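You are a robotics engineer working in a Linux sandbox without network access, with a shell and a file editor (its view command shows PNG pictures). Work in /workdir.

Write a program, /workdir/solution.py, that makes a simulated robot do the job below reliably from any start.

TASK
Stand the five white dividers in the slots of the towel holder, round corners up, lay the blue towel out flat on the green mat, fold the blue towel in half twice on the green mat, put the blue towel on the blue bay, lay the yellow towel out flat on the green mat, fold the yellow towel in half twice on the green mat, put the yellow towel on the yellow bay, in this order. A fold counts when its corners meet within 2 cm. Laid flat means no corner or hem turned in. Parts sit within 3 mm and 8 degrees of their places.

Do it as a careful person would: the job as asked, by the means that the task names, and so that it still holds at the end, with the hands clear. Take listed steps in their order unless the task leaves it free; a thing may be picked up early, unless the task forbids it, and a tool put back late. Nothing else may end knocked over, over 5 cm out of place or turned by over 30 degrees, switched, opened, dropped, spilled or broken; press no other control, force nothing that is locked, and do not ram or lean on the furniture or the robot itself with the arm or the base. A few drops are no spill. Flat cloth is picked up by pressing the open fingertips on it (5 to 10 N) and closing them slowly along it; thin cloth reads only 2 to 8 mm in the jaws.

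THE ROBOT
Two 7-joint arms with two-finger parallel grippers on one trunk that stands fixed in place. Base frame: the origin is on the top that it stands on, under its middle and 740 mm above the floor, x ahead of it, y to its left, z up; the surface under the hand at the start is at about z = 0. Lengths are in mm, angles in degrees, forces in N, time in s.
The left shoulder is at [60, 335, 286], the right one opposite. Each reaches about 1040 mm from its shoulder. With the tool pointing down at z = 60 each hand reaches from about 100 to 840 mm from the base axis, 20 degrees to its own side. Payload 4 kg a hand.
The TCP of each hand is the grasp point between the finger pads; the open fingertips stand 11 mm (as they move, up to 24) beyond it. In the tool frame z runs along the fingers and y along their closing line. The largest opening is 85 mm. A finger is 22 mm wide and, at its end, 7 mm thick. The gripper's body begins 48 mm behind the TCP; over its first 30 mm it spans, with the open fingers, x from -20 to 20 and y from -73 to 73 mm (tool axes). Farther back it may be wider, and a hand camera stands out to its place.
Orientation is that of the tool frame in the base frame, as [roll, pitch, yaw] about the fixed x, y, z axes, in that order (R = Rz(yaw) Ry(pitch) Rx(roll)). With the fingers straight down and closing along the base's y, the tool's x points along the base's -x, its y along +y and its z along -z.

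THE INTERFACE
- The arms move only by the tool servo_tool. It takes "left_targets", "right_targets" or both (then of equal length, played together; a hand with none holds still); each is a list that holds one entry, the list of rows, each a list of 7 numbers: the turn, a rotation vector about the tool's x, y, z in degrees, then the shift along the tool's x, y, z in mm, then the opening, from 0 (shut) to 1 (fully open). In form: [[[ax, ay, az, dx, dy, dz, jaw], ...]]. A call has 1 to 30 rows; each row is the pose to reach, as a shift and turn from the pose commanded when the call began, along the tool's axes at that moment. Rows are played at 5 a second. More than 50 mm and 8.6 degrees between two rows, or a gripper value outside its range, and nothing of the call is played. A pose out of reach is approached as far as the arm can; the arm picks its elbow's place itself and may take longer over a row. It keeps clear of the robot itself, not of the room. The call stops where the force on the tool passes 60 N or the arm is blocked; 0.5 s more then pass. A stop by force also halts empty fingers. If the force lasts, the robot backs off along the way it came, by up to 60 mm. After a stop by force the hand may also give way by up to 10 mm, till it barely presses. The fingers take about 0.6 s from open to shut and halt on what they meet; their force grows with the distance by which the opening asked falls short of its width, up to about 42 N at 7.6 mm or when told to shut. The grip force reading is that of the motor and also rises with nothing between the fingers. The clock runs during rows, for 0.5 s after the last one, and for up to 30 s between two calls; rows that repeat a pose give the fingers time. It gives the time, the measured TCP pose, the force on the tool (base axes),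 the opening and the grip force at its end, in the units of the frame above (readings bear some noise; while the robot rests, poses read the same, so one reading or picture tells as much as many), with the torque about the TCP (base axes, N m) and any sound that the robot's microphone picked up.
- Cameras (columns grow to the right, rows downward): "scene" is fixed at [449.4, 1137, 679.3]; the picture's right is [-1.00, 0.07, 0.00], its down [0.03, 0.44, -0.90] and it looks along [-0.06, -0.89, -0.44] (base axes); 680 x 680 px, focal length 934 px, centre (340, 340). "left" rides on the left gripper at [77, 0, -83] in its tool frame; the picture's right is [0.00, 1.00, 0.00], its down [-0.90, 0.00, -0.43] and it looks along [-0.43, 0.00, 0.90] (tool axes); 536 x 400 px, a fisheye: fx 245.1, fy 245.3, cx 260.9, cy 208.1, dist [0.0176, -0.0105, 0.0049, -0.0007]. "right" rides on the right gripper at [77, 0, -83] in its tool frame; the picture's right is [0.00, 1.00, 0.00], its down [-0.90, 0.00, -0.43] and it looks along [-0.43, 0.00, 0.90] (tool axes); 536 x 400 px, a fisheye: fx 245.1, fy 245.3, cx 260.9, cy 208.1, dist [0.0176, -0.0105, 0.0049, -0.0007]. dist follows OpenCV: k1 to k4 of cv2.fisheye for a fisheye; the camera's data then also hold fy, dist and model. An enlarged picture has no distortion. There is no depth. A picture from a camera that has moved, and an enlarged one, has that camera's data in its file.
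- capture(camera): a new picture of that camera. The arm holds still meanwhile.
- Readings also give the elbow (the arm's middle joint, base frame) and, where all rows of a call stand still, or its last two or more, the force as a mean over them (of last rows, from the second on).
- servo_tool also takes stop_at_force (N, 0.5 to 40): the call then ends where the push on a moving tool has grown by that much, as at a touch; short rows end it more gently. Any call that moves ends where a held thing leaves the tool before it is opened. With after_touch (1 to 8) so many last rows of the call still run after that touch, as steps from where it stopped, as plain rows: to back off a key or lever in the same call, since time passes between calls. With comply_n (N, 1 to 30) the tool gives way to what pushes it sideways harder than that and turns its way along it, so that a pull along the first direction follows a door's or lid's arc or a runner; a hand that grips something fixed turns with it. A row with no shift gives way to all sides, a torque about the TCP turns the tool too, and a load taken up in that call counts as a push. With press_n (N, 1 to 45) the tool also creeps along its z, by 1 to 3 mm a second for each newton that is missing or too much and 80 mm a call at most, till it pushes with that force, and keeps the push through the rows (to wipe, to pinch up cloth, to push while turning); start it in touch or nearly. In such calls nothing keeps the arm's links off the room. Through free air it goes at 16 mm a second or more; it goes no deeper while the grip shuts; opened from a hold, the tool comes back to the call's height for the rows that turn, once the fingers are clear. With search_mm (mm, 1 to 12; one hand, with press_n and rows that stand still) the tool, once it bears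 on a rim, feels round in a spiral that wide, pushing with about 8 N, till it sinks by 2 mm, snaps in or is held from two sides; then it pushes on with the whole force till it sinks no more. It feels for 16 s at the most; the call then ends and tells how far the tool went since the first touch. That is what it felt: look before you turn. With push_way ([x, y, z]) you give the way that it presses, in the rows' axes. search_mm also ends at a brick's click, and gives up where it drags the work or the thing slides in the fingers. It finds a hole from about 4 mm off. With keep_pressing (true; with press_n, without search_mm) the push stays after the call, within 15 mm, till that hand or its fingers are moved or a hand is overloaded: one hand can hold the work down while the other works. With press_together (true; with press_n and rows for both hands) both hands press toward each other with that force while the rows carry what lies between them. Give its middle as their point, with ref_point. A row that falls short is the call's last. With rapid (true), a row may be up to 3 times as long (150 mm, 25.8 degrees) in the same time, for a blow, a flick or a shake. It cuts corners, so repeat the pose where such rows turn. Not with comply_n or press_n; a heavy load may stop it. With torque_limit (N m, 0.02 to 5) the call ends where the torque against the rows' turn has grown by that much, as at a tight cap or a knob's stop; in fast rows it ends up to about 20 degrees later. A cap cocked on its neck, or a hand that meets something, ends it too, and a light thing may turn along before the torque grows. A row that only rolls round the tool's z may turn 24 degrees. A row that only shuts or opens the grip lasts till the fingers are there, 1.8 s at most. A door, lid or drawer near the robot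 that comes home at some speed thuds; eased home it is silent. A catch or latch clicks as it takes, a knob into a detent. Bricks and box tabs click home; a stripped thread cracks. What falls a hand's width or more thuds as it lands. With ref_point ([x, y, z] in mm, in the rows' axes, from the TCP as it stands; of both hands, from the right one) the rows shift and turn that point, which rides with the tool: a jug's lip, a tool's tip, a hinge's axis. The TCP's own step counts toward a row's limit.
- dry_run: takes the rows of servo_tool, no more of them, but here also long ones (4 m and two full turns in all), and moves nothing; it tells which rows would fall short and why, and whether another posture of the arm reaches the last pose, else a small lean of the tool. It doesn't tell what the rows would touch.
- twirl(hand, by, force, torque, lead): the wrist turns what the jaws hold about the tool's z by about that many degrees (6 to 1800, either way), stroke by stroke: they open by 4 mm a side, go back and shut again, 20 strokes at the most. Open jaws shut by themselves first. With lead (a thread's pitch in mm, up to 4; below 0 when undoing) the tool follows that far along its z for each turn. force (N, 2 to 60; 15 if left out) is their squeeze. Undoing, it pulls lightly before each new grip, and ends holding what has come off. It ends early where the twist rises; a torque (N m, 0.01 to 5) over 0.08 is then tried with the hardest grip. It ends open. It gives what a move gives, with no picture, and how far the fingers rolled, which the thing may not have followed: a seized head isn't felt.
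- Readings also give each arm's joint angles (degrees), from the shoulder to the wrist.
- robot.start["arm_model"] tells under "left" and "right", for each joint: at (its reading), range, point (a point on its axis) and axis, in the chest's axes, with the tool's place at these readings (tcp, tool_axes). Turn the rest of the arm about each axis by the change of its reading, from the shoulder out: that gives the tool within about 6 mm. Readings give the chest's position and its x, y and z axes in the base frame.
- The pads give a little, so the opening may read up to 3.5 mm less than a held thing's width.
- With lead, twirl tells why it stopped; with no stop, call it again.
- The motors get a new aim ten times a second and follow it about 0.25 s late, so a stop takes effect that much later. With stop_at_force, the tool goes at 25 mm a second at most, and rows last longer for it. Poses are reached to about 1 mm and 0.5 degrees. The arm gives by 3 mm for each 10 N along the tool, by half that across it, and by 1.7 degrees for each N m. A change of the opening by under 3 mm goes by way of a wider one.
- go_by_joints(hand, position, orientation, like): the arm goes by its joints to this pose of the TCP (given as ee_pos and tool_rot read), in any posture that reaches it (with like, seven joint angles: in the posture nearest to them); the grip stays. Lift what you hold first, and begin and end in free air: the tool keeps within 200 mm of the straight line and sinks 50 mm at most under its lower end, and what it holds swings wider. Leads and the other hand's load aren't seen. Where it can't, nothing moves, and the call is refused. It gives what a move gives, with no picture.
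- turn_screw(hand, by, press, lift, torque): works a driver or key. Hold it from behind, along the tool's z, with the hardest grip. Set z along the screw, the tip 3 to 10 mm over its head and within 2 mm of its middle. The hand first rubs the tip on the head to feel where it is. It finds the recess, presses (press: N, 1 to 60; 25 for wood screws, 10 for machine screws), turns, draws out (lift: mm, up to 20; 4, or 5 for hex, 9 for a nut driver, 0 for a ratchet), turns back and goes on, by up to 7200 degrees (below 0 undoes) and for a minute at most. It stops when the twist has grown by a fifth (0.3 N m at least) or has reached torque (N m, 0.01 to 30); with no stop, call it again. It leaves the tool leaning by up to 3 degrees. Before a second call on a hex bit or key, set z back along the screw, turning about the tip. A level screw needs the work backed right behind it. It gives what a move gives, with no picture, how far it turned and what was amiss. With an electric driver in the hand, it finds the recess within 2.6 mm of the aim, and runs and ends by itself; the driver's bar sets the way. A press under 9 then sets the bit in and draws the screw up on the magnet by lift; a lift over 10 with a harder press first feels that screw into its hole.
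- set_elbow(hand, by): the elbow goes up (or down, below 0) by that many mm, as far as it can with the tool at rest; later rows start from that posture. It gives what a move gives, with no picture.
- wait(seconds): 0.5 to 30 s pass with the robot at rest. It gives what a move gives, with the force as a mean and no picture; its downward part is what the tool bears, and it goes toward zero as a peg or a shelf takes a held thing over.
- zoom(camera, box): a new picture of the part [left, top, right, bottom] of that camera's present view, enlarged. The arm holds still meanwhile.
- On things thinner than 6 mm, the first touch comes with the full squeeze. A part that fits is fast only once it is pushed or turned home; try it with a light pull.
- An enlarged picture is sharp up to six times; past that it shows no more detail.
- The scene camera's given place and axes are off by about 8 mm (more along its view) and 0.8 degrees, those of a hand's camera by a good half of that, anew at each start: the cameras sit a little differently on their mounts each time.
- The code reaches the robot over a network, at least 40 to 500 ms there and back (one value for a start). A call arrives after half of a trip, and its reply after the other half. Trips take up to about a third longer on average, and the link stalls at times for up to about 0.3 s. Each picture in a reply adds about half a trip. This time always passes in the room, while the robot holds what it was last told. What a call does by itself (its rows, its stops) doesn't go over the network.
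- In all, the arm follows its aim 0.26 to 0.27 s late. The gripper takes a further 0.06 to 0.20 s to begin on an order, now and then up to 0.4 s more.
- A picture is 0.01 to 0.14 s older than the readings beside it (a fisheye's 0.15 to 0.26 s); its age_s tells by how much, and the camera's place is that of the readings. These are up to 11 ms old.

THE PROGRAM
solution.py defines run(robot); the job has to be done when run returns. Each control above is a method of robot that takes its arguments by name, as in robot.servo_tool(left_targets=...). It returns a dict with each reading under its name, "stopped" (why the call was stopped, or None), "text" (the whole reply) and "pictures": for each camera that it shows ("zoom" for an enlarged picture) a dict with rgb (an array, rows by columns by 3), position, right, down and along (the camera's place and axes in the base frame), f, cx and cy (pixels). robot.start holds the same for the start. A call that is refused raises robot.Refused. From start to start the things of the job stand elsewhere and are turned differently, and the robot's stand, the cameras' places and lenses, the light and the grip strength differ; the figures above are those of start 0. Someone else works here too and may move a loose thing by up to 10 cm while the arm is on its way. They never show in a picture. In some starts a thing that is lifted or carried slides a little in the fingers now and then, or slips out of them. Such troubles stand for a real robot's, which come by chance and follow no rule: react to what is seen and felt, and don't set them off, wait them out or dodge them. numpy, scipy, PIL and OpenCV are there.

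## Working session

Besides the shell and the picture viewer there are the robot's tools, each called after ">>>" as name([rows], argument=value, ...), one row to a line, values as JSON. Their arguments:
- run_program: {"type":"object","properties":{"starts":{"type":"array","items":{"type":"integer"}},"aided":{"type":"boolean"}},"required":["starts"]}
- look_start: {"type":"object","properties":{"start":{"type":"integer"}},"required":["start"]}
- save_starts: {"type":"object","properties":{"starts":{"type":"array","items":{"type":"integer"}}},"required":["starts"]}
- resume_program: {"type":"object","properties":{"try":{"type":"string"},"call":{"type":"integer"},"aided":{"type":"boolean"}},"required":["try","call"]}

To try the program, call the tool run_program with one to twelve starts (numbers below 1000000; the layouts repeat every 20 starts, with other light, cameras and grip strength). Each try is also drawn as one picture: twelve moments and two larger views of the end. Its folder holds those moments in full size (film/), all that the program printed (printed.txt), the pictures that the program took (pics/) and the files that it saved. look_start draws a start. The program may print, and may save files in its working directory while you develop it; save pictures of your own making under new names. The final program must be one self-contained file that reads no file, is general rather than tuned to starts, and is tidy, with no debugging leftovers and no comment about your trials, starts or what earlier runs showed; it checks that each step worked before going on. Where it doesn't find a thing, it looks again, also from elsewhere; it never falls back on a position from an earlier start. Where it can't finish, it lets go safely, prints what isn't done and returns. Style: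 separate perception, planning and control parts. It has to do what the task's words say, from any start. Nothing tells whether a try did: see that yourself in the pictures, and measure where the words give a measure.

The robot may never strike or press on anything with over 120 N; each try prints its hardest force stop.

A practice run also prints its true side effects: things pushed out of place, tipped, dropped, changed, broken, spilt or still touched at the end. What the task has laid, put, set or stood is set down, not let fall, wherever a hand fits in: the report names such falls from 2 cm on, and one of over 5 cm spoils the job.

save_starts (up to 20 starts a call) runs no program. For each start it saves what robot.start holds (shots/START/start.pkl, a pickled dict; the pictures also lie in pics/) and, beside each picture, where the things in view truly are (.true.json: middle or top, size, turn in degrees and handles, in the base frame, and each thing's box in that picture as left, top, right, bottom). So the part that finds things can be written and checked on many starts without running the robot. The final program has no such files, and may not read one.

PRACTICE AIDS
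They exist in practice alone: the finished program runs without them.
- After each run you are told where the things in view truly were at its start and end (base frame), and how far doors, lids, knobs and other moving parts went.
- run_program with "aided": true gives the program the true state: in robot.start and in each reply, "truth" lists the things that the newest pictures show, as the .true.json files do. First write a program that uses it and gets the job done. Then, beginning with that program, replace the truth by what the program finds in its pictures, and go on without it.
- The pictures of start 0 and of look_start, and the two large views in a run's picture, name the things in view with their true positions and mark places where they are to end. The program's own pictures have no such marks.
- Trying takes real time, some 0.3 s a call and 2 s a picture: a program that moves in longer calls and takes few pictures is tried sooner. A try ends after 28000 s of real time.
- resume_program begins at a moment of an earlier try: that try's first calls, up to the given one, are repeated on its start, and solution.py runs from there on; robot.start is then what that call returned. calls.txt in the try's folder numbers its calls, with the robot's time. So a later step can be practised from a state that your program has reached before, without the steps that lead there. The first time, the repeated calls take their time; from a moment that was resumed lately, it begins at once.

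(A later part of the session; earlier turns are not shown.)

>>> run_program(starts=[0,1,2,3,4,5,6,7,8,9,10,11], aided=true)

```text
start 0: the program ran to its end; ended at 1872 s after 678 calls; force stops 0; side effects: none; picture: runs/065_start0/film.png
truly, at the start (base frame, mm): white divider middle [599.0, -442.0, 44.0], turned 18.0 degrees; white divider middle [586.0, -402.0, 44.0], turned 18.0 degrees; white divider middle [573.0, -362.0, 44.0], turned 18.0 degrees; white divider middle [560.0, -322.0, 44.0], turned 18.0 degrees; white divider middle [547.0, -282.0, 44.0], turned 18.0 degrees; blue towel middle [281.0, 348.0, 23.0], its own corners [[221.0, 386.0, 3.0], [297.0, 330.0, 4.0], [364.0, 234.0, 12.0], [226.0, 411.0, 38.0]], 27% lying open; green mat top [365.0, 60.0, 0.0], turned -90.0 degrees; blue bay top [305.0, -237.0, 12.0], turned -90.0 degrees; yellow towel middle [481.0, 348.0, 23.0], its own corners [[421.0, 386.0, 3.0], [497.0, 330.0, 4.0], [566.0, 236.0, 12.0], [426.0, 409.0, 37.0]], 27% lying open; yellow bay top [305.0, -433.0, 12.0], turned -90.0 degrees; divider stand middle [573.0, -362.0, 9.0], turned 18.0 degrees; wooden towel holder middle [315.0, -335.0, 13.0], turned -90.0 degrees
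truly, at the end (base frame, mm): white divider middle [311.0, -531.0, 50.0], turned 0.0 degrees; white divider middle [409.0, -434.0, 50.0], turned 90.0 degrees; white divider middle [311.0, -336.0, 50.0], turned 0.0 degrees; white divider middle [409.0, -238.0, 50.0], turned 90.0 degrees; white divider middle [312.0, -141.0, 50.0], turned 0.0 degrees; blue towel middle [377.0, 63.0, 3.0], its own corners [[240.0, 201.0, 7.0], [514.0, 197.0, 3.0], [511.0, -73.0, 15.0], [243.0, -74.0, 6.0]], 99% lying open; green mat top [365.0, 60.0, 0.0], turned -90.0 degrees; blue bay top [306.0, -239.0, 12.0], turned -90.0 degrees; yellow towel middle [481.0, 348.0, 23.0], its own corners [[421.0, 386.0, 3.0], [497.0, 330.0, 4.0], [566.0, 236.0, 12.0], [426.0, 409.0, 37.0]], 27% lying open; yellow bay top [306.0, -434.0, 12.0], turned -90.0 degrees; divider stand middle [573.0, -362.0, 9.0], turned 18.0 degrees; wooden towel holder middle [316.0, -336.0, 13.0], turned -90.0 degrees

start 1: the program ran to its end; ended at 3077 s after 1108 calls; force stops 0; side effects: none; picture: runs/065_start1/film.png
truly, at the start (base frame, mm): white divider middle [578.0, -422.0, 44.0], turned -9.0 degrees; white divider middle [584.0, -380.0, 44.0], turned -9.0 degrees; white divider middle [591.0, -339.0, 44.0], turned -9.0 degrees; white divider middle [598.0, -297.0, 44.0], turned -9.0 degrees; white divider middle [605.0, -256.0, 44.0], turned -9.0 degrees; blue towel middle [281.0, 348.0, 23.0], its own corners [[221.0, 386.0, 3.0], [297.0, 330.0, 4.0], [364.0, 234.0, 12.0], [226.0, 411.0, 38.0]], 27% lying open; green mat top [365.0, 60.0, 0.0], turned -90.0 degrees; blue bay top [305.0, -237.0, 12.0], turned -90.0 degrees; yellow towel middle [481.0, 348.0, 23.0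], its own corners [[421.0, 386.0, 3.0], [497.0, 330.0, 4.0], [566.0, 236.0, 12.0], [426.0, 409.0, 37.0]], 27% lying open; yellow bay top [305.0, -433.0, 12.0], turned -90.0 degrees; wooden towel holder middle [315.0, -335.0, 13.0], turned -90.0 degrees; divider stand middle [591.0, -339.0, 9.0], turned -9.0 degrees
truly, at the end (base frame, mm): white divider middle [312.0, -530.0, 50.0], turned 0.0 degrees; white divider middle [408.0, -432.0, 50.0], turned 90.0 degrees; white divider middle [312.0, -335.0, 50.0], turned 0.0 degrees; white divider middle [409.0, -238.0, 50.0], turned 90.0 degrees; white divider middle [313.0, -140.0, 50.0], turned 0.0 degrees; blue towel middle [311.0, -239.0, 25.0], its own corners [[232.0, -300.0, 19.0], [237.0, -302.0, 25.0], [290.0, -312.0, 15.0], [241.0, -294.0, 15.0]], 29% lying open; green mat top [365.0, 60.0, 0.0], turned -90.0 degrees; blue bay top [306.0, -238.0, 12.0], turned -90.0 degrees; yellow towel middle [310.0, -439.0, 25.0], its own corners [[229.0, -493.0, 20.0], [239.0, -489.0, 31.0], [256.0, -499.0, 16.0], [241.0, -492.0, 20.0]], 27% lying open; yellow bay top [306.0, -433.0, 12.0], turned -90.0 degrees; divider stand middle [591.0, -339.0, 9.0], turned -9.0 degrees; wooden towel holder middle [316.0, -335.0, 13.0], turned -90.0 degrees

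start 2: the program ran to its end; ended at 2524 s after 975 calls; force stops 0; side effects: none; picture: runs/065_start2/film.png
truly, at the start (base frame, mm): white divider middle [542.0, -426.0, 44.0], turned -4.0 degrees; white divider middle [545.0, -384.0, 44.0], turned -4.0 degrees; white divider middle [548.0, -342.0, 44.0], turned -4.0 degrees; white divider middle [551.0, -300.0, 44.0], turned -4.0 degrees; white divider middle [553.0, -258.0, 44.0], turned -4.0 degrees; blue towel middle [281.0, 348.0, 23.0], its own corners [[221.0, 386.0, 3.0], [297.0, 330.0, 4.0], [364.0, 234.0, 12.0], [226.0, 411.0, 38.0]], 27% lying open; green mat top [365.0, 60.0, 0.0], turned -90.0 degrees; blue bay top [305.0, -237.0, 12.0], turned -90.0 degrees; yellow towel middle [481.0, 348.0, 23.0], its own corners [[421.0, 386.0, 3.0], [497.0, 330.0, 4.0], [566.0, 236.0, 12.0], [426.0, 409.0, 37.0]], 27% lying open; yellow bay top [305.0, -433.0, 12.0], turned -90.0 degrees; divider stand middle [548.0, -342.0, 9.0], turned -4.0 degrees; wooden towel holder middle [315.0, -335.0, 13.0], turned -90.0 degrees
truly, at the end (base frame, mm): white divider middle [311.0, -530.0, 50.0], turned 0.0 degrees; white divider middle [408.0, -434.0, 50.0], turned 90.0 degrees; white divider middle [311.0, -335.0, 50.0], turned 0.0 degrees; white divider middle [409.0, -238.0, 50.0], turned 90.0 degrees; white divider middle [311.0, -140.0, 50.0], turned 0.0 degrees; blue towel middle [311.0, -238.0, 25.0], its own corners [[239.0, -301.0, 22.0], [242.0, -297.0, 17.0], [252.0, -293.0, 15.0], [252.0, -306.0, 33.0]], 27% lying open; green mat top [365.0, 60.0, 0.0], turned -90.0 degrees; blue bay top [305.0, -238.0, 12.0], turned -90.0 degrees; yellow towel middle [312.0, -443.0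, 25.0], its own corners [[256.0, -496.0, 15.0], [231.0, -484.0, 16.0], [225.0, -490.0, 22.0], [239.0, -496.0, 36.0]], 27% lying open; yellow bay top [305.0, -433.0, 12.0], turned -90.0 degrees; divider stand middle [548.0, -342.0, 9.0], turned -4.0 degrees; wooden towel holder middle [315.0, -335.0, 13.0], turned -90.0 degrees

start 3: the program ran to its end; ended at 2681 s after 996 calls; force stops 0; side effects: towel yellow is still touched; picture: runs/065_start3/film.png
truly, at the start (base frame, mm): white divider middle [599.0, -400.0, 44.0], turned -1.0 degrees; white divider middle [600.0, -358.0, 44.0], turned -1.0 degrees; white divider middle [600.0, -316.0, 44.0], turned -1.0 degrees; white divider middle [601.0, -274.0, 44.0], turned -1.0 degrees; white divider middle [602.0, -232.0, 44.0], turned -1.0 degrees; blue towel middle [281.0, 348.0, 23.0], its own corners [[221.0, 386.0, 3.0], [297.0, 330.0, 4.0], [364.0, 234.0, 12.0], [226.0, 411.0, 38.0]], 27% lying open; green mat top [365.0, 60.0, 0.0], turned -90.0 degrees; blue bay top [305.0, -237.0, 12.0], turned -90.0 degrees; yellow towel middle [481.0, 348.0, 23.0], its own corners [[421.0, 386.0, 3.0], [497.0, 330.0, 4.0], [566.0, 236.0, 12.0], [426.0, 409.0, 37.0]], 27% lying open; yellow bay top [305.0, -433.0, 12.0], turned -90.0 degrees; divider stand middle [600.0, -316.0, 9.0], turned -1.0 degrees; wooden towel holder middle [315.0, -335.0, 13.0], turned -90.0 degrees
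truly, at the end (base frame, mm): white divider middle [311.0, -531.0, 50.0], turned 0.0 degrees; white divider middle [408.0, -434.0, 50.0], turned 90.0 degrees; white divider middle [311.0, -336.0, 50.0], turned 0.0 degrees; white divider middle [408.0, -238.0, 50.0], turned 90.0 degrees; white divider middle [310.0, -141.0, 50.0], turned 0.0 degrees; blue towel middle [311.0, -241.0, 28.0], its own corners [[226.0, -299.0, 15.0], [235.0, -300.0, 21.0], [253.0, -302.0, 26.0], [263.0, -263.0, 15.0]], 27% lying open; green mat top [365.0, 60.0, 0.0], turned -90.0 degrees; blue bay top [305.0, -238.0, 12.0], turned -90.0 degrees; yellow towel middle [491.0, 58.0, 22.0], its own corners [[474.0, 48.0, 3.0], [467.0, 84.0, 49.0], [426.0, 102.0, 26.0], [426.0, 68.0, 3.0]], 24% lying open; yellow bay top [305.0, -433.0, 12.0], turned -90.0 degrees; wooden towel holder middle [315.0, -335.0, 13.0], turned -90.0 degrees; divider stand middle [600.0, -316.0, 9.0], turned -1.0 degrees; teal striped die middle [515.0, 185.0, -327.0], turned -90.0 degrees; green parts board middle [485.0, -115.0, -349.0], turned -90.0 degrees

start 4: the program ran to its end; ended at 3322 s after 1456 calls; force stops 0; side effects: none; picture: runs/065_start4/film.png
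truly, at the start (base frame, mm): white divider middle [559.0, -425.0, 44.0], turned 7.0 degrees; white divider middle [554.0, -383.0, 44.0], turned 7.0 degrees; white divider middle [548.0, -342.0, 44.0], turned 7.0 degrees; white divider middle [543.0, -300.0, 44.0], turned 7.0 degrees; white divider middle [538.0, -258.0, 44.0], turned 7.0 degrees; blue towel middle [281.0, 348.0, 23.0], its own corners [[221.0, 386.0, 3.0], [297.0, 330.0, 4.0], [364.0, 234.0, 12.0], [226.0, 411.0, 38.0]], 27% lying open; green mat top [365.0, 60.0, 0.0], turned -90.0 degrees; blue bay top [305.0, -237.0, 12.0], turned -90.0 degrees; yellow towel middle [481.0, 348.0, 23.0], its own corners [[421.0, 386.0, 3.0], [497.0, 330.0, 4.0], [566.0, 236.0, 12.0], [426.0, 409.0, 37.0]], 27% lying open; yellow bay top [305.0, -433.0, 12.0], turned -90.0 degrees; divider stand middle [548.0, -342.0, 9.0], turned 7.0 degrees; wooden towel holder middle [315.0, -335.0, 13.0], turned -90.0 degrees
truly, at the end (base frame, mm): white divider middle [312.0, -530.0, 50.0], turned 0.0 degrees; white divider middle [408.0, -432.0, 50.0], turned 90.0 degrees; white divider middle [310.0, -335.0, 50.0], turned 0.0 degrees; white divider middle [430.0, 33.0, 3.0], turned -179.0 degrees; white divider middle [419.0, 108.0, 3.0], turned -179.0 degrees; blue towel middle [320.0, -240.0, 26.0], its own corners [[275.0, -300.0, 19.0], [262.0, -294.0, 15.0], [265.0, -318.0, 32.0], [247.0, -305.0, 15.0]], 28% lying open; green mat top [365.0, 60.0, 0.0], turned -90.0 degrees; blue bay top [305.0, -238.0, 12.0], turned -90.0 degrees; yellow towel middle [311.0, -430.0, 29.0], its own corners [[243.0, -482.0, 18.0], [255.0, -476.0, 15.0], [261.0, -506.0, 30.0], [234.0, -484.0, 23.0]], 27% lying open; yellow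 bay top [305.0, -433.0, 12.0], turned -90.0 degrees; divider stand middle [548.0, -342.0, 9.0], turned 7.0 degrees; wooden towel holder middle [315.0, -335.0, 13.0], turned -90.0 degrees

start 5: the program ran to its end; ended at 3270 s after 1748 calls; force stops 0; side effects: none; picture: runs/065_start5/film.png
truly, at the start (base frame, mm): white divider middle [565.0, -410.0, 44.0], turned -21.0 degrees; white divider middle [580.0, -370.0, 44.0], turned -21.0 degrees; white divider middle [595.0, -331.0, 44.0], turned -21.0 degrees; white divider middle [610.0, -292.0, 44.0], turned -21.0 degrees; white divider middle [624.0, -253.0, 44.0], turned -21.0 degrees; blue towel middle [281.0, 348.0, 23.0], its own corners [[221.0, 386.0, 3.0], [297.0, 330.0, 4.0], [364.0, 234.0, 12.0], [226.0, 411.0, 38.0]], 27% lying open; green mat top [365.0, 60.0, 0.0], turned -90.0 degrees; blue bay top [305.0, -237.0, 12.0], turned -90.0 degrees; yellow towel middle [481.0, 348.0, 23.0], its own corners [[421.0, 386.0, 3.0], [497.0, 330.0, 4.0], [566.0, 236.0, 12.0], [426.0, 409.0, 37.0]], 27% lying open; yellow bay top [305.0, -433.0, 12.0], turned -90.0 degrees; divider stand middle [595.0, -331.0, 9.0], turned -21.0 degrees; wooden towel holder middle [315.0, -335.0, 13.0], turned -90.0 degrees
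truly, at the end (base frame, mm): white divider middle [544.0, -455.0, 3.0], turned -21.0 degrees; white divider middle [312.0, -531.0, 50.0], turned 0.0 degrees; white divider middle [408.0, -434.0, 50.0], turned 90.0 degrees; white divider middle [312.0, -336.0, 50.0], turned 0.0 degrees; white divider middle [408.0, -238.0, 50.0], turned 90.0 degrees; blue towel middle [301.0, -241.0, 28.0], its own corners [[218.0, -281.0, 29.0], [227.0, -287.0, 33.0], [227.0, -279.0, 16.0], [214.0, -277.0, 24.0]], 26% lying open; green mat top [365.0, 60.0, 0.0], turned -90.0 degrees; blue bay top [305.0, -238.0, 12.0], turned -90.0 degrees; yellow towel middle [298.0, -437.0, 25.0], its own corners [[242.0, -510.0, 34.0], [244.0, -493.0, 15.0], [230.0, -492.0, 15.0], [226.0, -501.0, 15.0]], 29% lying open; yellow bay top [305.0, -433.0, 12.0], turned -90.0 degrees; divider stand middle [596.0, -330.0, 9.0], turned -21.0 degrees; wooden towel holder middle [315.0, -336.0, 13.0], turned -90.0 degrees

start 6: the program ran to its end; ended at 2508 s after 1022 calls; force stops 0; side effects: none; picture: runs/065_start6/film.png
truly, at the start (base frame, mm): white divider middle [557.0, -441.0, 44.0], turned -6.0 degrees; white divider middle [561.0, -399.0, 44.0], turned -6.0 degrees; white divider middle [566.0, -358.0, 44.0], turned -6.0 degrees; white divider middle [570.0, -316.0, 44.0], turned -6.0 degrees; white divider middle [575.0, -274.0, 44.0], turned -6.0 degrees; blue towel middle [281.0, 348.0, 23.0], its own corners [[221.0, 386.0, 3.0], [297.0, 330.0, 4.0], [364.0, 234.0, 12.0], [226.0, 411.0, 38.0]], 27% lying open; green mat top [365.0, 60.0, 0.0], turned -90.0 degrees; blue bay top [305.0, -237.0, 12.0], turned -90.0 degrees; yellow towel middle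 [481.0, 348.0, 23.0], its own corners [[421.0, 386.0, 3.0], [497.0, 330.0, 4.0], [566.0, 236.0, 12.0], [426.0, 409.0, 37.0]], 27% lying open; yellow bay top [305.0, -433.0, 12.0], turned -90.0 degrees; wooden towel holder middle [315.0, -335.0, 13.0], turned -90.0 degrees; divider stand middle [566.0, -358.0, 9.0], turned -6.0 degrees
truly, at the end (base frame, mm): white divider middle [311.0, -532.0, 50.0], turned 0.0 degrees; white divider middle [408.0, -434.0, 50.0], turned 90.0 degrees; white divider middle [312.0, -336.0, 50.0], turned 0.0 degrees; white divider middle [409.0, -239.0, 50.0], turned 90.0 degrees; white divider middle [312.0, -141.0, 50.0], turned 180.0 degrees; blue towel middle [307.0, -242.0, 25.0], its own corners [[245.0, -300.0, 15.0], [239.0, -299.0, 34.0], [229.0, -300.0, 20.0], [236.0, -299.0, 18.0]], 27% lying open; green mat top [365.0, 60.0, 0.0], turned -90.0 degrees; blue bay top [306.0, -239.0, 12.0], turned -90.0 degrees; yellow towel middle [300.0, -435.0, 24.0], its own corners [[232.0, -499.0, 19.0], [242.0, -496.0, 15.0], [253.0, -509.0, 33.0], [230.0, -500.0, 24.0]], 28% lying open; yellow bay top [305.0, -434.0, 12.0], turned -90.0 degrees; divider stand middle [566.0, -358.0, 9.0], turned -6.0 degrees; wooden towel holder middle [315.0, -336.0, 13.0], turned -90.0 degrees

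start 7: the program ran to its end; ended at 2258 s after 843 calls; force stops 0; side effects: none; picture: runs/065_start7/film.png
truly, at the start (base frame, mm): white divider middle [558.0, -388.0, 44.0], turned -11.0 degrees; white divider middle [566.0, -346.0, 44.0], turned -11.0 degrees; white divider middle [574.0, -305.0, 44.0], turned -11.0 degrees; white divider middle [582.0, -264.0, 44.0], turned -11.0 degrees; white divider middle [590.0, -223.0, 44.0], turned -11.0 degrees; blue towel middle [281.0, 348.0, 23.0], its own corners [[221.0, 386.0, 3.0], [297.0, 330.0, 4.0], [364.0, 234.0, 12.0], [226.0, 411.0, 38.0]], 27% lying open; green mat top [365.0, 60.0, 0.0], turned -90.0 degrees; blue bay top [305.0, -237.0, 12.0], turned -90.0 degrees; yellow towel middle [481.0, 348.0, 23.0], its own corners [[421.0, 386.0, 3.0], [497.0, 330.0, 4.0], [566.0, 236.0, 12.0], [426.0, 409.0, 37.0]], 27% lying open; yellow bay top [305.0, -433.0, 12.0], turned -90.0 degrees; divider stand middle [574.0, -305.0, 9.0], turned -11.0 degrees; wooden towel holder middle [315.0, -335.0, 13.0], turned -90.0 degrees
truly, at the end (base frame, mm): white divider middle [312.0, -531.0, 50.0], turned 0.0 degrees; white divider middle [409.0, -433.0, 50.0], turned 90.0 degrees; white divider middle [312.0, -336.0, 50.0], turned 0.0 degrees; white divider middle [408.0, -238.0, 50.0], turned 90.0 degrees; white divider middle [311.0, -141.0, 50.0], turned 0.0 degrees; blue towel middle [306.0, -241.0, 24.0], its own corners [[241.0, -293.0, 20.0], [241.0, -299.0, 15.0], [253.0, -311.0, 39.0], [233.0, -307.0, 29.0]], 27% lying open; green mat top [365.0, 60.0, 0.0], turned -90.0 degrees; blue bay top [305.0, -238.0, 12.0], turned -90.0 degrees; yellow towel middle [303.0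, -436.0, 24.0], its own corners [[232.0, -496.0, 26.0], [237.0, -495.0, 32.0], [262.0, -508.0, 20.0], [226.0, -494.0, 15.0]], 27% lying open; yellow bay top [305.0, -433.0, 12.0], turned -90.0 degrees; divider stand middle [574.0, -305.0, 9.0], turned -11.0 degrees; wooden towel holder middle [315.0, -336.0, 13.0], turned -90.0 degrees

start 8: the program ran to its end; ended at 2412 s after 917 calls; force stops 1, the hardest at 78 N; side effects: none; picture: runs/065_start8/film.png
truly, at the start (base frame, mm): white divider middle [612.0, -402.0, 44.0], turned 11.0 degrees; white divider middle [604.0, -361.0, 44.0], turned 11.0 degrees; white divider middle [596.0, -320.0, 44.0], turned 11.0 degrees; white divider middle [588.0, -279.0, 44.0], turned 11.0 degrees; white divider middle [580.0, -238.0, 44.0], turned 11.0 degrees; blue towel middle [281.0, 348.0, 23.0], its own corners [[221.0, 386.0, 3.0], [297.0, 330.0, 4.0], [364.0, 234.0, 12.0], [226.0, 411.0, 38.0]], 27% lying open; green mat top [365.0, 60.0, 0.0], turned -90.0 degrees; blue bay top [305.0, -237.0, 12.0], turned -90.0 degrees; yellow towel middle [481.0, 348.0, 23.0], its own corners [[421.0, 386.0, 3.0], [497.0, 330.0, 4.0], [566.0, 236.0, 12.0], [426.0, 409.0, 37.0]], 27% lying open; yellow bay top [305.0, -433.0, 12.0], turned -90.0 degrees; divider stand middle [596.0, -320.0, 9.0], turned 11.0 degrees; wooden towel holder middle [315.0, -335.0, 13.0], turned -90.0 degrees
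truly, at the end (base frame, mm): white divider middle [312.0, -531.0, 50.0], turned 0.0 degrees; white divider middle [408.0, -434.0, 50.0], turned 90.0 degrees; white divider middle [311.0, -336.0, 50.0], turned 0.0 degrees; white divider middle [408.0, -239.0, 50.0], turned 90.0 degrees; white divider middle [311.0, -141.0, 50.0], turned 0.0 degrees; blue towel middle [312.0, -253.0, 27.0], its own corners [[241.0, -294.0, 15.0], [251.0, -303.0, 15.0], [243.0, -298.0, 40.0], [228.0, -289.0, 22.0]], 28% lying open; green mat top [365.0, 60.0, 0.0], turned -90.0 degrees; blue bay top [305.0, -238.0, 12.0], turned -90.0 degrees; yellow towel middle [306.0, -436.0, 25.0], its own corners [[257.0, -506.0, 34.0], [256.0, -506.0, 15.0], [244.0, -499.0, 17.0], [240.0, -504.0, 25.0]], 28% lying open; yellow bay top [305.0, -433.0, 12.0], turned -90.0 degrees; wooden towel holder middle [315.0, -336.0, 13.0], turned -90.0 degrees; divider stand middle [596.0, -320.0, 9.0], turned 11.0 degrees

start 9: the program ran to its end; ended at 2290 s after 908 calls; force stops 0; side effects: none; picture: runs/065_start9/film.png
truly, at the start (base frame, mm): white divider middle [580.0, -417.0, 44.0], turned 13.0 degrees; white divider middle [571.0, -376.0, 44.0], turned 13.0 degrees; white divider middle [562.0, -335.0, 44.0], turned 13.0 degrees; white divider middle [553.0, -294.0, 44.0], turned 13.0 degrees; white divider middle [544.0, -253.0, 44.0], turned 13.0 degrees; blue towel middle [281.0, 348.0, 23.0], its own corners [[221.0, 386.0, 3.0], [297.0, 330.0, 4.0], [364.0, 234.0, 12.0], [226.0, 411.0, 38.0]], 27% lying open; green mat top [365.0, 60.0, 0.0], turned -90.0 degrees; blue bay top [305.0, -237.0, 12.0], turned -90.0 degrees; yellow towel middle [481.0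, 348.0, 23.0], its own corners [[421.0, 386.0, 3.0], [497.0, 330.0, 4.0], [566.0, 236.0, 12.0], [426.0, 409.0, 37.0]], 27% lying open; yellow bay top [305.0, -433.0, 12.0], turned -90.0 degrees; divider stand middle [562.0, -335.0, 9.0], turned 13.0 degrees; wooden towel holder middle [315.0, -335.0, 13.0], turned -90.0 degrees
truly, at the end (base frame, mm): white divider middle [311.0, -531.0, 50.0], turned 0.0 degrees; white divider middle [408.0, -434.0, 50.0], turned 90.0 degrees; white divider middle [311.0, -335.0, 50.0], turned 0.0 degrees; white divider middle [408.0, -239.0, 50.0], turned 90.0 degrees; white divider middle [312.0, -140.0, 50.0], turned 0.0 degrees; blue towel middle [308.0, -244.0, 25.0], its own corners [[238.0, -295.0, 36.0], [243.0, -296.0, 15.0], [227.0, -298.0, 15.0], [230.0, -299.0, 27.0]], 27% lying open; green mat top [365.0, 60.0, 0.0], turned -90.0 degrees; blue bay top [305.0, -238.0, 12.0], turned -90.0 degrees; yellow towel middle [311.0, -439.0, 24.0], its own corners [[245.0, -498.0, 15.0], [246.0, -498.0, 34.0], [237.0, -491.0, 25.0], [233.0, -494.0, 18.0]], 27% lying open; yellow bay top [305.0, -433.0, 12.0], turned -90.0 degrees; divider stand middle [562.0, -335.0, 9.0], turned 12.0 degrees; wooden towel holder middle [315.0, -336.0, 13.0], turned -90.0 degrees

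start 10: the program ran to its end; ended at 2766 s after 976 calls; force stops 0; side effects: none; picture: runs/065_start10/film.png
truly, at the start (base frame, mm): white divider middle [570.0, -441.0, 44.0], turned 3.0 degrees; white divider middle [567.0, -399.0, 44.0], turned 3.0 degrees; white divider middle [565.0, -357.0, 44.0], turned 3.0 degrees; white divider middle [562.0, -315.0, 44.0], turned 3.0 degrees; white divider middle [560.0, -273.0, 44.0], turned 3.0 degrees; blue towel middle [281.0, 348.0, 23.0], its own corners [[221.0, 386.0, 3.0], [297.0, 330.0, 4.0], [364.0, 234.0, 12.0], [226.0, 411.0, 38.0]], 27% lying open; green mat top [365.0, 60.0, 0.0], turned -90.0 degrees; blue bay top [305.0, -237.0, 12.0], turned -90.0 degrees; yellow towel middle [481.0, 348.0, 23.0], its own corners [[421.0, 386.0, 3.0], [497.0, 330.0, 4.0], [566.0, 236.0, 12.0], [426.0, 409.0, 37.0]], 27% lying open; yellow bay top [305.0, -433.0, 12.0], turned -90.0 degrees; wooden towel holder middle [315.0, -335.0, 13.0], turned -90.0 degrees; divider stand middle [565.0, -357.0, 9.0], turned 3.0 degrees
truly, at the end (base frame, mm): white divider middle [312.0, -530.0, 50.0], turned 0.0 degrees; white divider middle [408.0, -432.0, 50.0], turned 90.0 degrees; white divider middle [310.0, -335.0, 50.0], turned 0.0 degrees; white divider middle [408.0, -238.0, 50.0], turned 90.0 degrees; white divider middle [310.0, -140.0, 50.0], turned 0.0 degrees; blue towel middle [307.0, -244.0, 24.0], its own corners [[228.0, -285.0, 27.0], [235.0, -301.0, 19.0], [241.0, -301.0, 15.0], [243.0, -303.0, 36.0]], 27% lying open; green mat top [365.0, 60.0, 0.0], turned -90.0 degrees; blue bay top [305.0, -238.0, 12.0], turned -90.0 degrees; yellow towel middle [309.0, -436.0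, 24.0], its own corners [[233.0, -489.0, 22.0], [240.0, -500.0, 18.0], [249.0, -502.0, 15.0], [248.0, -496.0, 37.0]], 28% lying open; yellow bay top [305.0, -433.0, 12.0], turned -90.0 degrees; divider stand middle [565.0, -357.0, 9.0], turned 3.0 degrees; wooden towel holder middle [315.0, -335.0, 13.0], turned -90.0 degrees

start 11: the program ran to its end; ended at 2352 s after 911 calls; force stops 0; side effects: none; picture: runs/065_start11/film.png
truly, at the start (base frame, mm): white divider middle [594.0, -413.0, 44.0], turned 6.0 degrees; white divider middle [589.0, -371.0, 44.0], turned 6.0 degrees; white divider middle [585.0, -329.0, 44.0], turned 6.0 degrees; white divider middle [580.0, -288.0, 44.0], turned 6.0 degrees; white divider middle [576.0, -246.0, 44.0], turned 6.0 degrees; blue towel middle [281.0, 348.0, 23.0], its own corners [[221.0, 386.0, 3.0], [297.0, 330.0, 4.0], [364.0, 234.0, 12.0], [226.0, 411.0, 38.0]], 27% lying open; green mat top [365.0, 60.0, 0.0], turned -90.0 degrees; blue bay top [305.0, -237.0, 12.0], turned -90.0 degrees; yellow towel middle [481.0, 348.0, 23.0], its own corners [[421.0, 386.0, 3.0], [497.0, 330.0, 4.0], [566.0, 236.0, 12.0], [426.0, 409.0, 37.0]], 27% lying open; yellow bay top [305.0, -433.0, 12.0], turned -90.0 degrees; wooden towel holder middle [315.0, -335.0, 13.0], turned -90.0 degrees; divider stand middle [585.0, -329.0, 9.0], turned 6.0 degrees
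truly, at the end (base frame, mm): white divider middle [312.0, -530.0, 50.0], turned 0.0 degrees; white divider middle [408.0, -432.0, 50.0], turned 90.0 degrees; white divider middle [311.0, -335.0, 50.0], turned 0.0 degrees; white divider middle [408.0, -238.0, 50.0], turned 90.0 degrees; white divider middle [311.0, -140.0, 50.0], turned 0.0 degrees; blue towel middle [299.0, -243.0, 24.0], its own corners [[237.0, -305.0, 17.0], [222.0, -296.0, 23.0], [225.0, -298.0, 29.0], [233.0, -298.0, 40.0]], 27% lying open; green mat top [365.0, 60.0, 0.0], turned -90.0 degrees; blue bay top [305.0, -237.0, 12.0], turned -90.0 degrees; yellow towel middle [305.0, -437.0, 24.0], its own corners [[250.0, -507.0, 16.0], [234.0, -501.0, 26.0], [244.0, -497.0, 30.0], [250.0, -502.0, 34.0]], 27% lying open; yellow bay top [305.0, -432.0, 12.0], turned -90.0 degrees; divider stand middle [585.0, -329.0, 9.0], turned 6.0 degrees; wooden towel holder middle [315.0, -335.0, 13.0], turned -90.0 degrees
```

```bash
cd /workdir; cat > dev/ev.sh <<'E'
#!/bin/sh
cd /workdir; for d in $(ls -dv runs/$1_*); do echo "${d##*_}: $(grep -E "divider:|towel:|Stopping|CRASH|DROPPED|Error" $d/log.txt | sed 's/^# //; s/stopped in row.*left the tool.*/SLIP/; s/ divider://; s/lue towel//; s/ellow towel//' | grep -v "what was held" | cut -c1-60 | uniq -f1 -c | sed 's/^ *1 //; s/^ *\([0-9]*\) \([0-9]\)/\1x \2/' | tr '\n' ';')"; done
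E
sh dev/ev.sh 065
```

```text
start0: 3x 514 b: it hangs doubled;678 Stopping the b could not be finished;
start1: 86 DROPPED _custom_run/fill/_insert/travel 1.0;119 there is no room for the fingers beside it;2x 443 b: the pinch missed a layer;860 y: it does not lie within its bay;980 y: SLIP;1079 y: the pinch missed a layer;
start2: 160 DROPPED _custom_run/fill/_insert/travel 1.0;464 b: it hangs doubled;772 y: the pinch missed a layer;
start3: 161 SLIP;25x 717 y: the left hand fell short of its goal;996 Stopping the y could not be finished;
start4: 137 DROPPED _custom_run/fill/_insert/travel 0.5;164 there is no room for the fingers beside it;233 SLIP;365 it does not go into its slot;2x 441 SLIP;2x 581 the fingers missed its edges;640 SLIP;705 the fingers missed its edges;706 SLIP;762 the fingers missed its edges;763 SLIP;839 there is no room for the fingers beside it;839 Stopping a divider could not be stood in its slot;3x 998 b: it hangs doubled;
start5: 63 DROPPED _custom_run/fill/_insert/travel 0.2;14x 234 there is no room for the fingers beside it;1201 Stopping a divider could not be stood in its slot;
start6: 159 DROPPED _custom_run/fill/_insert/travel 0.6;182 no divider between the fingers;221 SLIP;2x 645 b: it hangs doubled;
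start7: 379 b: the pinch missed a layer;
start8: 295 b: the pinch caught no cloth;790 y: stopped in row 5 (right hand): the force on the tool ;887 y: the pinch missed a layer;
start9: 167 DROPPED _custom_run/fill/_take_next/_take 0.9;323 b: the pinch caught no cloth;2x 340 b: it hangs doubled;757 y: the pinch missed a layer;781 y: it does not lie within its bay;
start10: 115 DROPPED _custom_run/fill/_insert/travel 1.0;484 b: it hangs doubled;506 b: stopped in row 3 (right hand): the arm was blocked; t;842 y: it hangs doubled;
start11: 5x 388 b: it hangs doubled;
```

```bash
cd /workdir; ls; ls dev; cat dev/fd.py; cat dev/x_doe.py; wc -l src/*
```

```text
dev
pics
runs
shots
solution.py
src
start0
_res.py
base.py
build.py
cal011.pkl
cal_test.py
cal_test2.py
cal_test3.py
cal_test4.py
ed.py
ev.sh
fd.py
fs.py
harness.py
hook.py
l.sh
mk_res.py
o_bay.py
o_cor.py
o_end.py
o_kite.py
o_lying.py
o_pair.py
o_quad.py
off.py
ptest.py
pw.sh
r.sh
sheet.py
show.sh
src_v22
src_v23
src_v24
src_v25
src_v26
tr.py
tw.py
util.py
v.py
x_away.py
x_away2.py
x_carry.py
x_carry2.py
x_chain.py
x_closed.py
x_cycle.py
x_doe.py
x_drag.py
x_drop.py
x_fold2.py
x_iron.py
x_ly.py
x_page.py
x_pinch.py
x_pinch2.py
x_post.py
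x_rec.py
x_sect.py
x_side.py
x_soft.py
x_str.py
x_tuck.py
"""fold data: list of dicts per towel"""
import sys, glob, re, numpy as np
sys.path.insert(0,'/workdir/dev'); from v import *
sp=lambda c:np.linalg.norm(c[:,None,:2]-c[None,:,:2],axis=2).max()
def data(run):
    out=[]
    for d in sorted(glob.glob(f'/workdir/runs/{int(run):03d}_*'),key=lambda d:int(d.split('start')[-1])):
        log=calls(d)[0]; last={}; stage=prev=None; T=None; steps=''
        var=str({k:v for k,v in eval(open(d+'/log.txt').readline().split(' ',4)[-1]).items() if k not in('DROPS','ROUNDS')})
        for n,(name,where,kw,r) in enumerate(log,1):
            if name=='zoom':
                for t in r.get('truth') or []:
                    if 'own_corners' in t: last[t['name'].split()[0]]=(np.array(t['own_corners']),np.array(t['centre']),n)
                if T and '_put_away' in where and 'bay0' not in T: T['bay0']=last[col][0][order]
            m=re.search(r'_fold_once|_fold_again|_put_away|_turn_over|_fetch_back|_lay_flat|_free_an_edge|_shake_out|_even|_survey',where)
            now=m.group(0) if m else stage
            if now!=stage or n==len(log):
                if now in('_lay_flat','_free_an_edge','_shake_out','_turn_over','_fetch_back'): steps+=now[1] if now!='_fetch_back' else 'B'
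                if now=='_fold_once':
                    col=min(last,key=lambda k:np.linalg.norm(last[k][1][:2]-[365,60])); c,mid,k=last[col]
                    order=[int(((c-mid)[:,:2]@q).argmax()) for q in ((1,-1),(-1,-1),(-1,1),(1,1))]
                    T=dict(par=order[0]%2,id=d.split('start')[-1]+col[0],var=var,flat=c[order],n={'flat':k},steps=steps,dir=d); out.append(T); steps=''
                key={'_fold_once':'half','_fold_again':'quarter'}.get(prev) if stage=='_survey' else 'bay' if stage=='_put_away' else None
                if key and T and (key!='bay' or last[col][1][1]<-150): T[key]=last[col][0][order]; T[key+'_mid']=last[col][1]; T['n'][key]=last[col][2]
                prev,stage=stage,now
            if T and 'press_n' in kw and stage in('_fold_once','_fold_again','_put_away'):
                T['w'+stage]=[r[h+'_opening'] for h in('right','left') if h+'_targets' in kw]
    return out

rel={'half':lambda c:np.array([c[1]-c[0],c[2]-c[3]])[:,:2],'quarter':lambda c:(c[1:]-c[0])[:,:2],'bay':lambda c:(c[1:]-c[0])[:,[1,0]]*[-1,1]}
if __name__=='__main__':
    run=sys.argv[1]
    if run=='-': run=sorted(glob.glob('/workdir/runs/*'))[-1].split('/')[-1][:3]
    I=lambda a:' '.join(','.join(str(int(round(x))) for x in r) for r in np.atleast_2d(a))
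    D=data(run)
    for var in sorted({T['var'] for T in D}):
        print('==',var); G=[T for T in D if T['var']==var]
        for T in G:
            s=f"{T['id']} {T['steps']} p{T['par']}"
            if 'half' in T: s+=f" | {I(rel['half'](T['half']))}"
            if 'quarter' in T: s+=f" | q{sp(T['quarter']):.0f}"
            if 'bay' in T: s+=f" w{T['w_put_away'][0]} | {I(rel['bay'](T['bay']))} ({sp(T['bay']):.0f})"
            if len(sys.argv)<3: print(s)
        for par in (0,1):
          for k,f in rel.items():
            a=np.array([f(T[k]) for T in G if k in T and T['par']==par and (k=='half' or sp(T[k])<32)])
            if len(a): print('  ',par,k,len(a),'mean',I(a.mean(0)),'sd',I(a.std(0)))
        print('   spreads',sorted(int(round(sp(T['bay']))) for T in G if 'bay' in T))
def _custom_run(robot):
    import random
    t0 = time.time(); rnd = random.Random(str(robot.start["left_ee_pos"]) + str(SEED))
    arms = Arms(robot); table = Table(arms); dividers = Dividers(arms, table)
    try:
        for slot in SLOTS: dividers.fill(slot)
    except Setback as e: print("Stopping", e); arms.rest(*HANDS)
    class T(Towel):
        def _put_away(self, cloth):
            self._closeup(cloth); super()._put_away(cloth)
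        def _closeup(self, cloth):
            arms.look_from("left", cloth.quad(0.0)[1] + (5, -5), 210.0, 180.0, 18.0)
        def _pinch(self, holds, pinch):
            super()._pinch(holds, pinch)
            if pinch.layers > 1:
                h = list(holds)[0]; _peek(arms, h, arms.pose(h)[XYZ] + (35, 0, 5), 38)
    for colour, until in (("blue", LIMIT * 0.36), ("yellow", LIMIT * 0.86)):
        towel = T(arms, table, colour)
        while True:
            var = {k: rnd.choice(v) for k, v in DOE.items()}; g = globals(); g.update(var)
            g["STACK_PINCH"] = Pinch(4, var.get("depth", 70), var.get("press", 7), var.get("lean", 20), 11.0)
            g["END_PINCH"] = Pinch(2, var.get("edepth", 38), var.get("epress", 8), var.get("elean", 10), 4.5)
            print("DOE", repr(var))
            try: towel.finish()
            except Setback as e: print("Stopping", e); return
            if time.time() - t0 > until: break
    arms.rest(*HANDS)
  141 src/a_head.py
  446 src/b_perception.py
  243 src/c_planning.py
  134 src/d_control.py
  622 src/e_job.py
 1586 total
```

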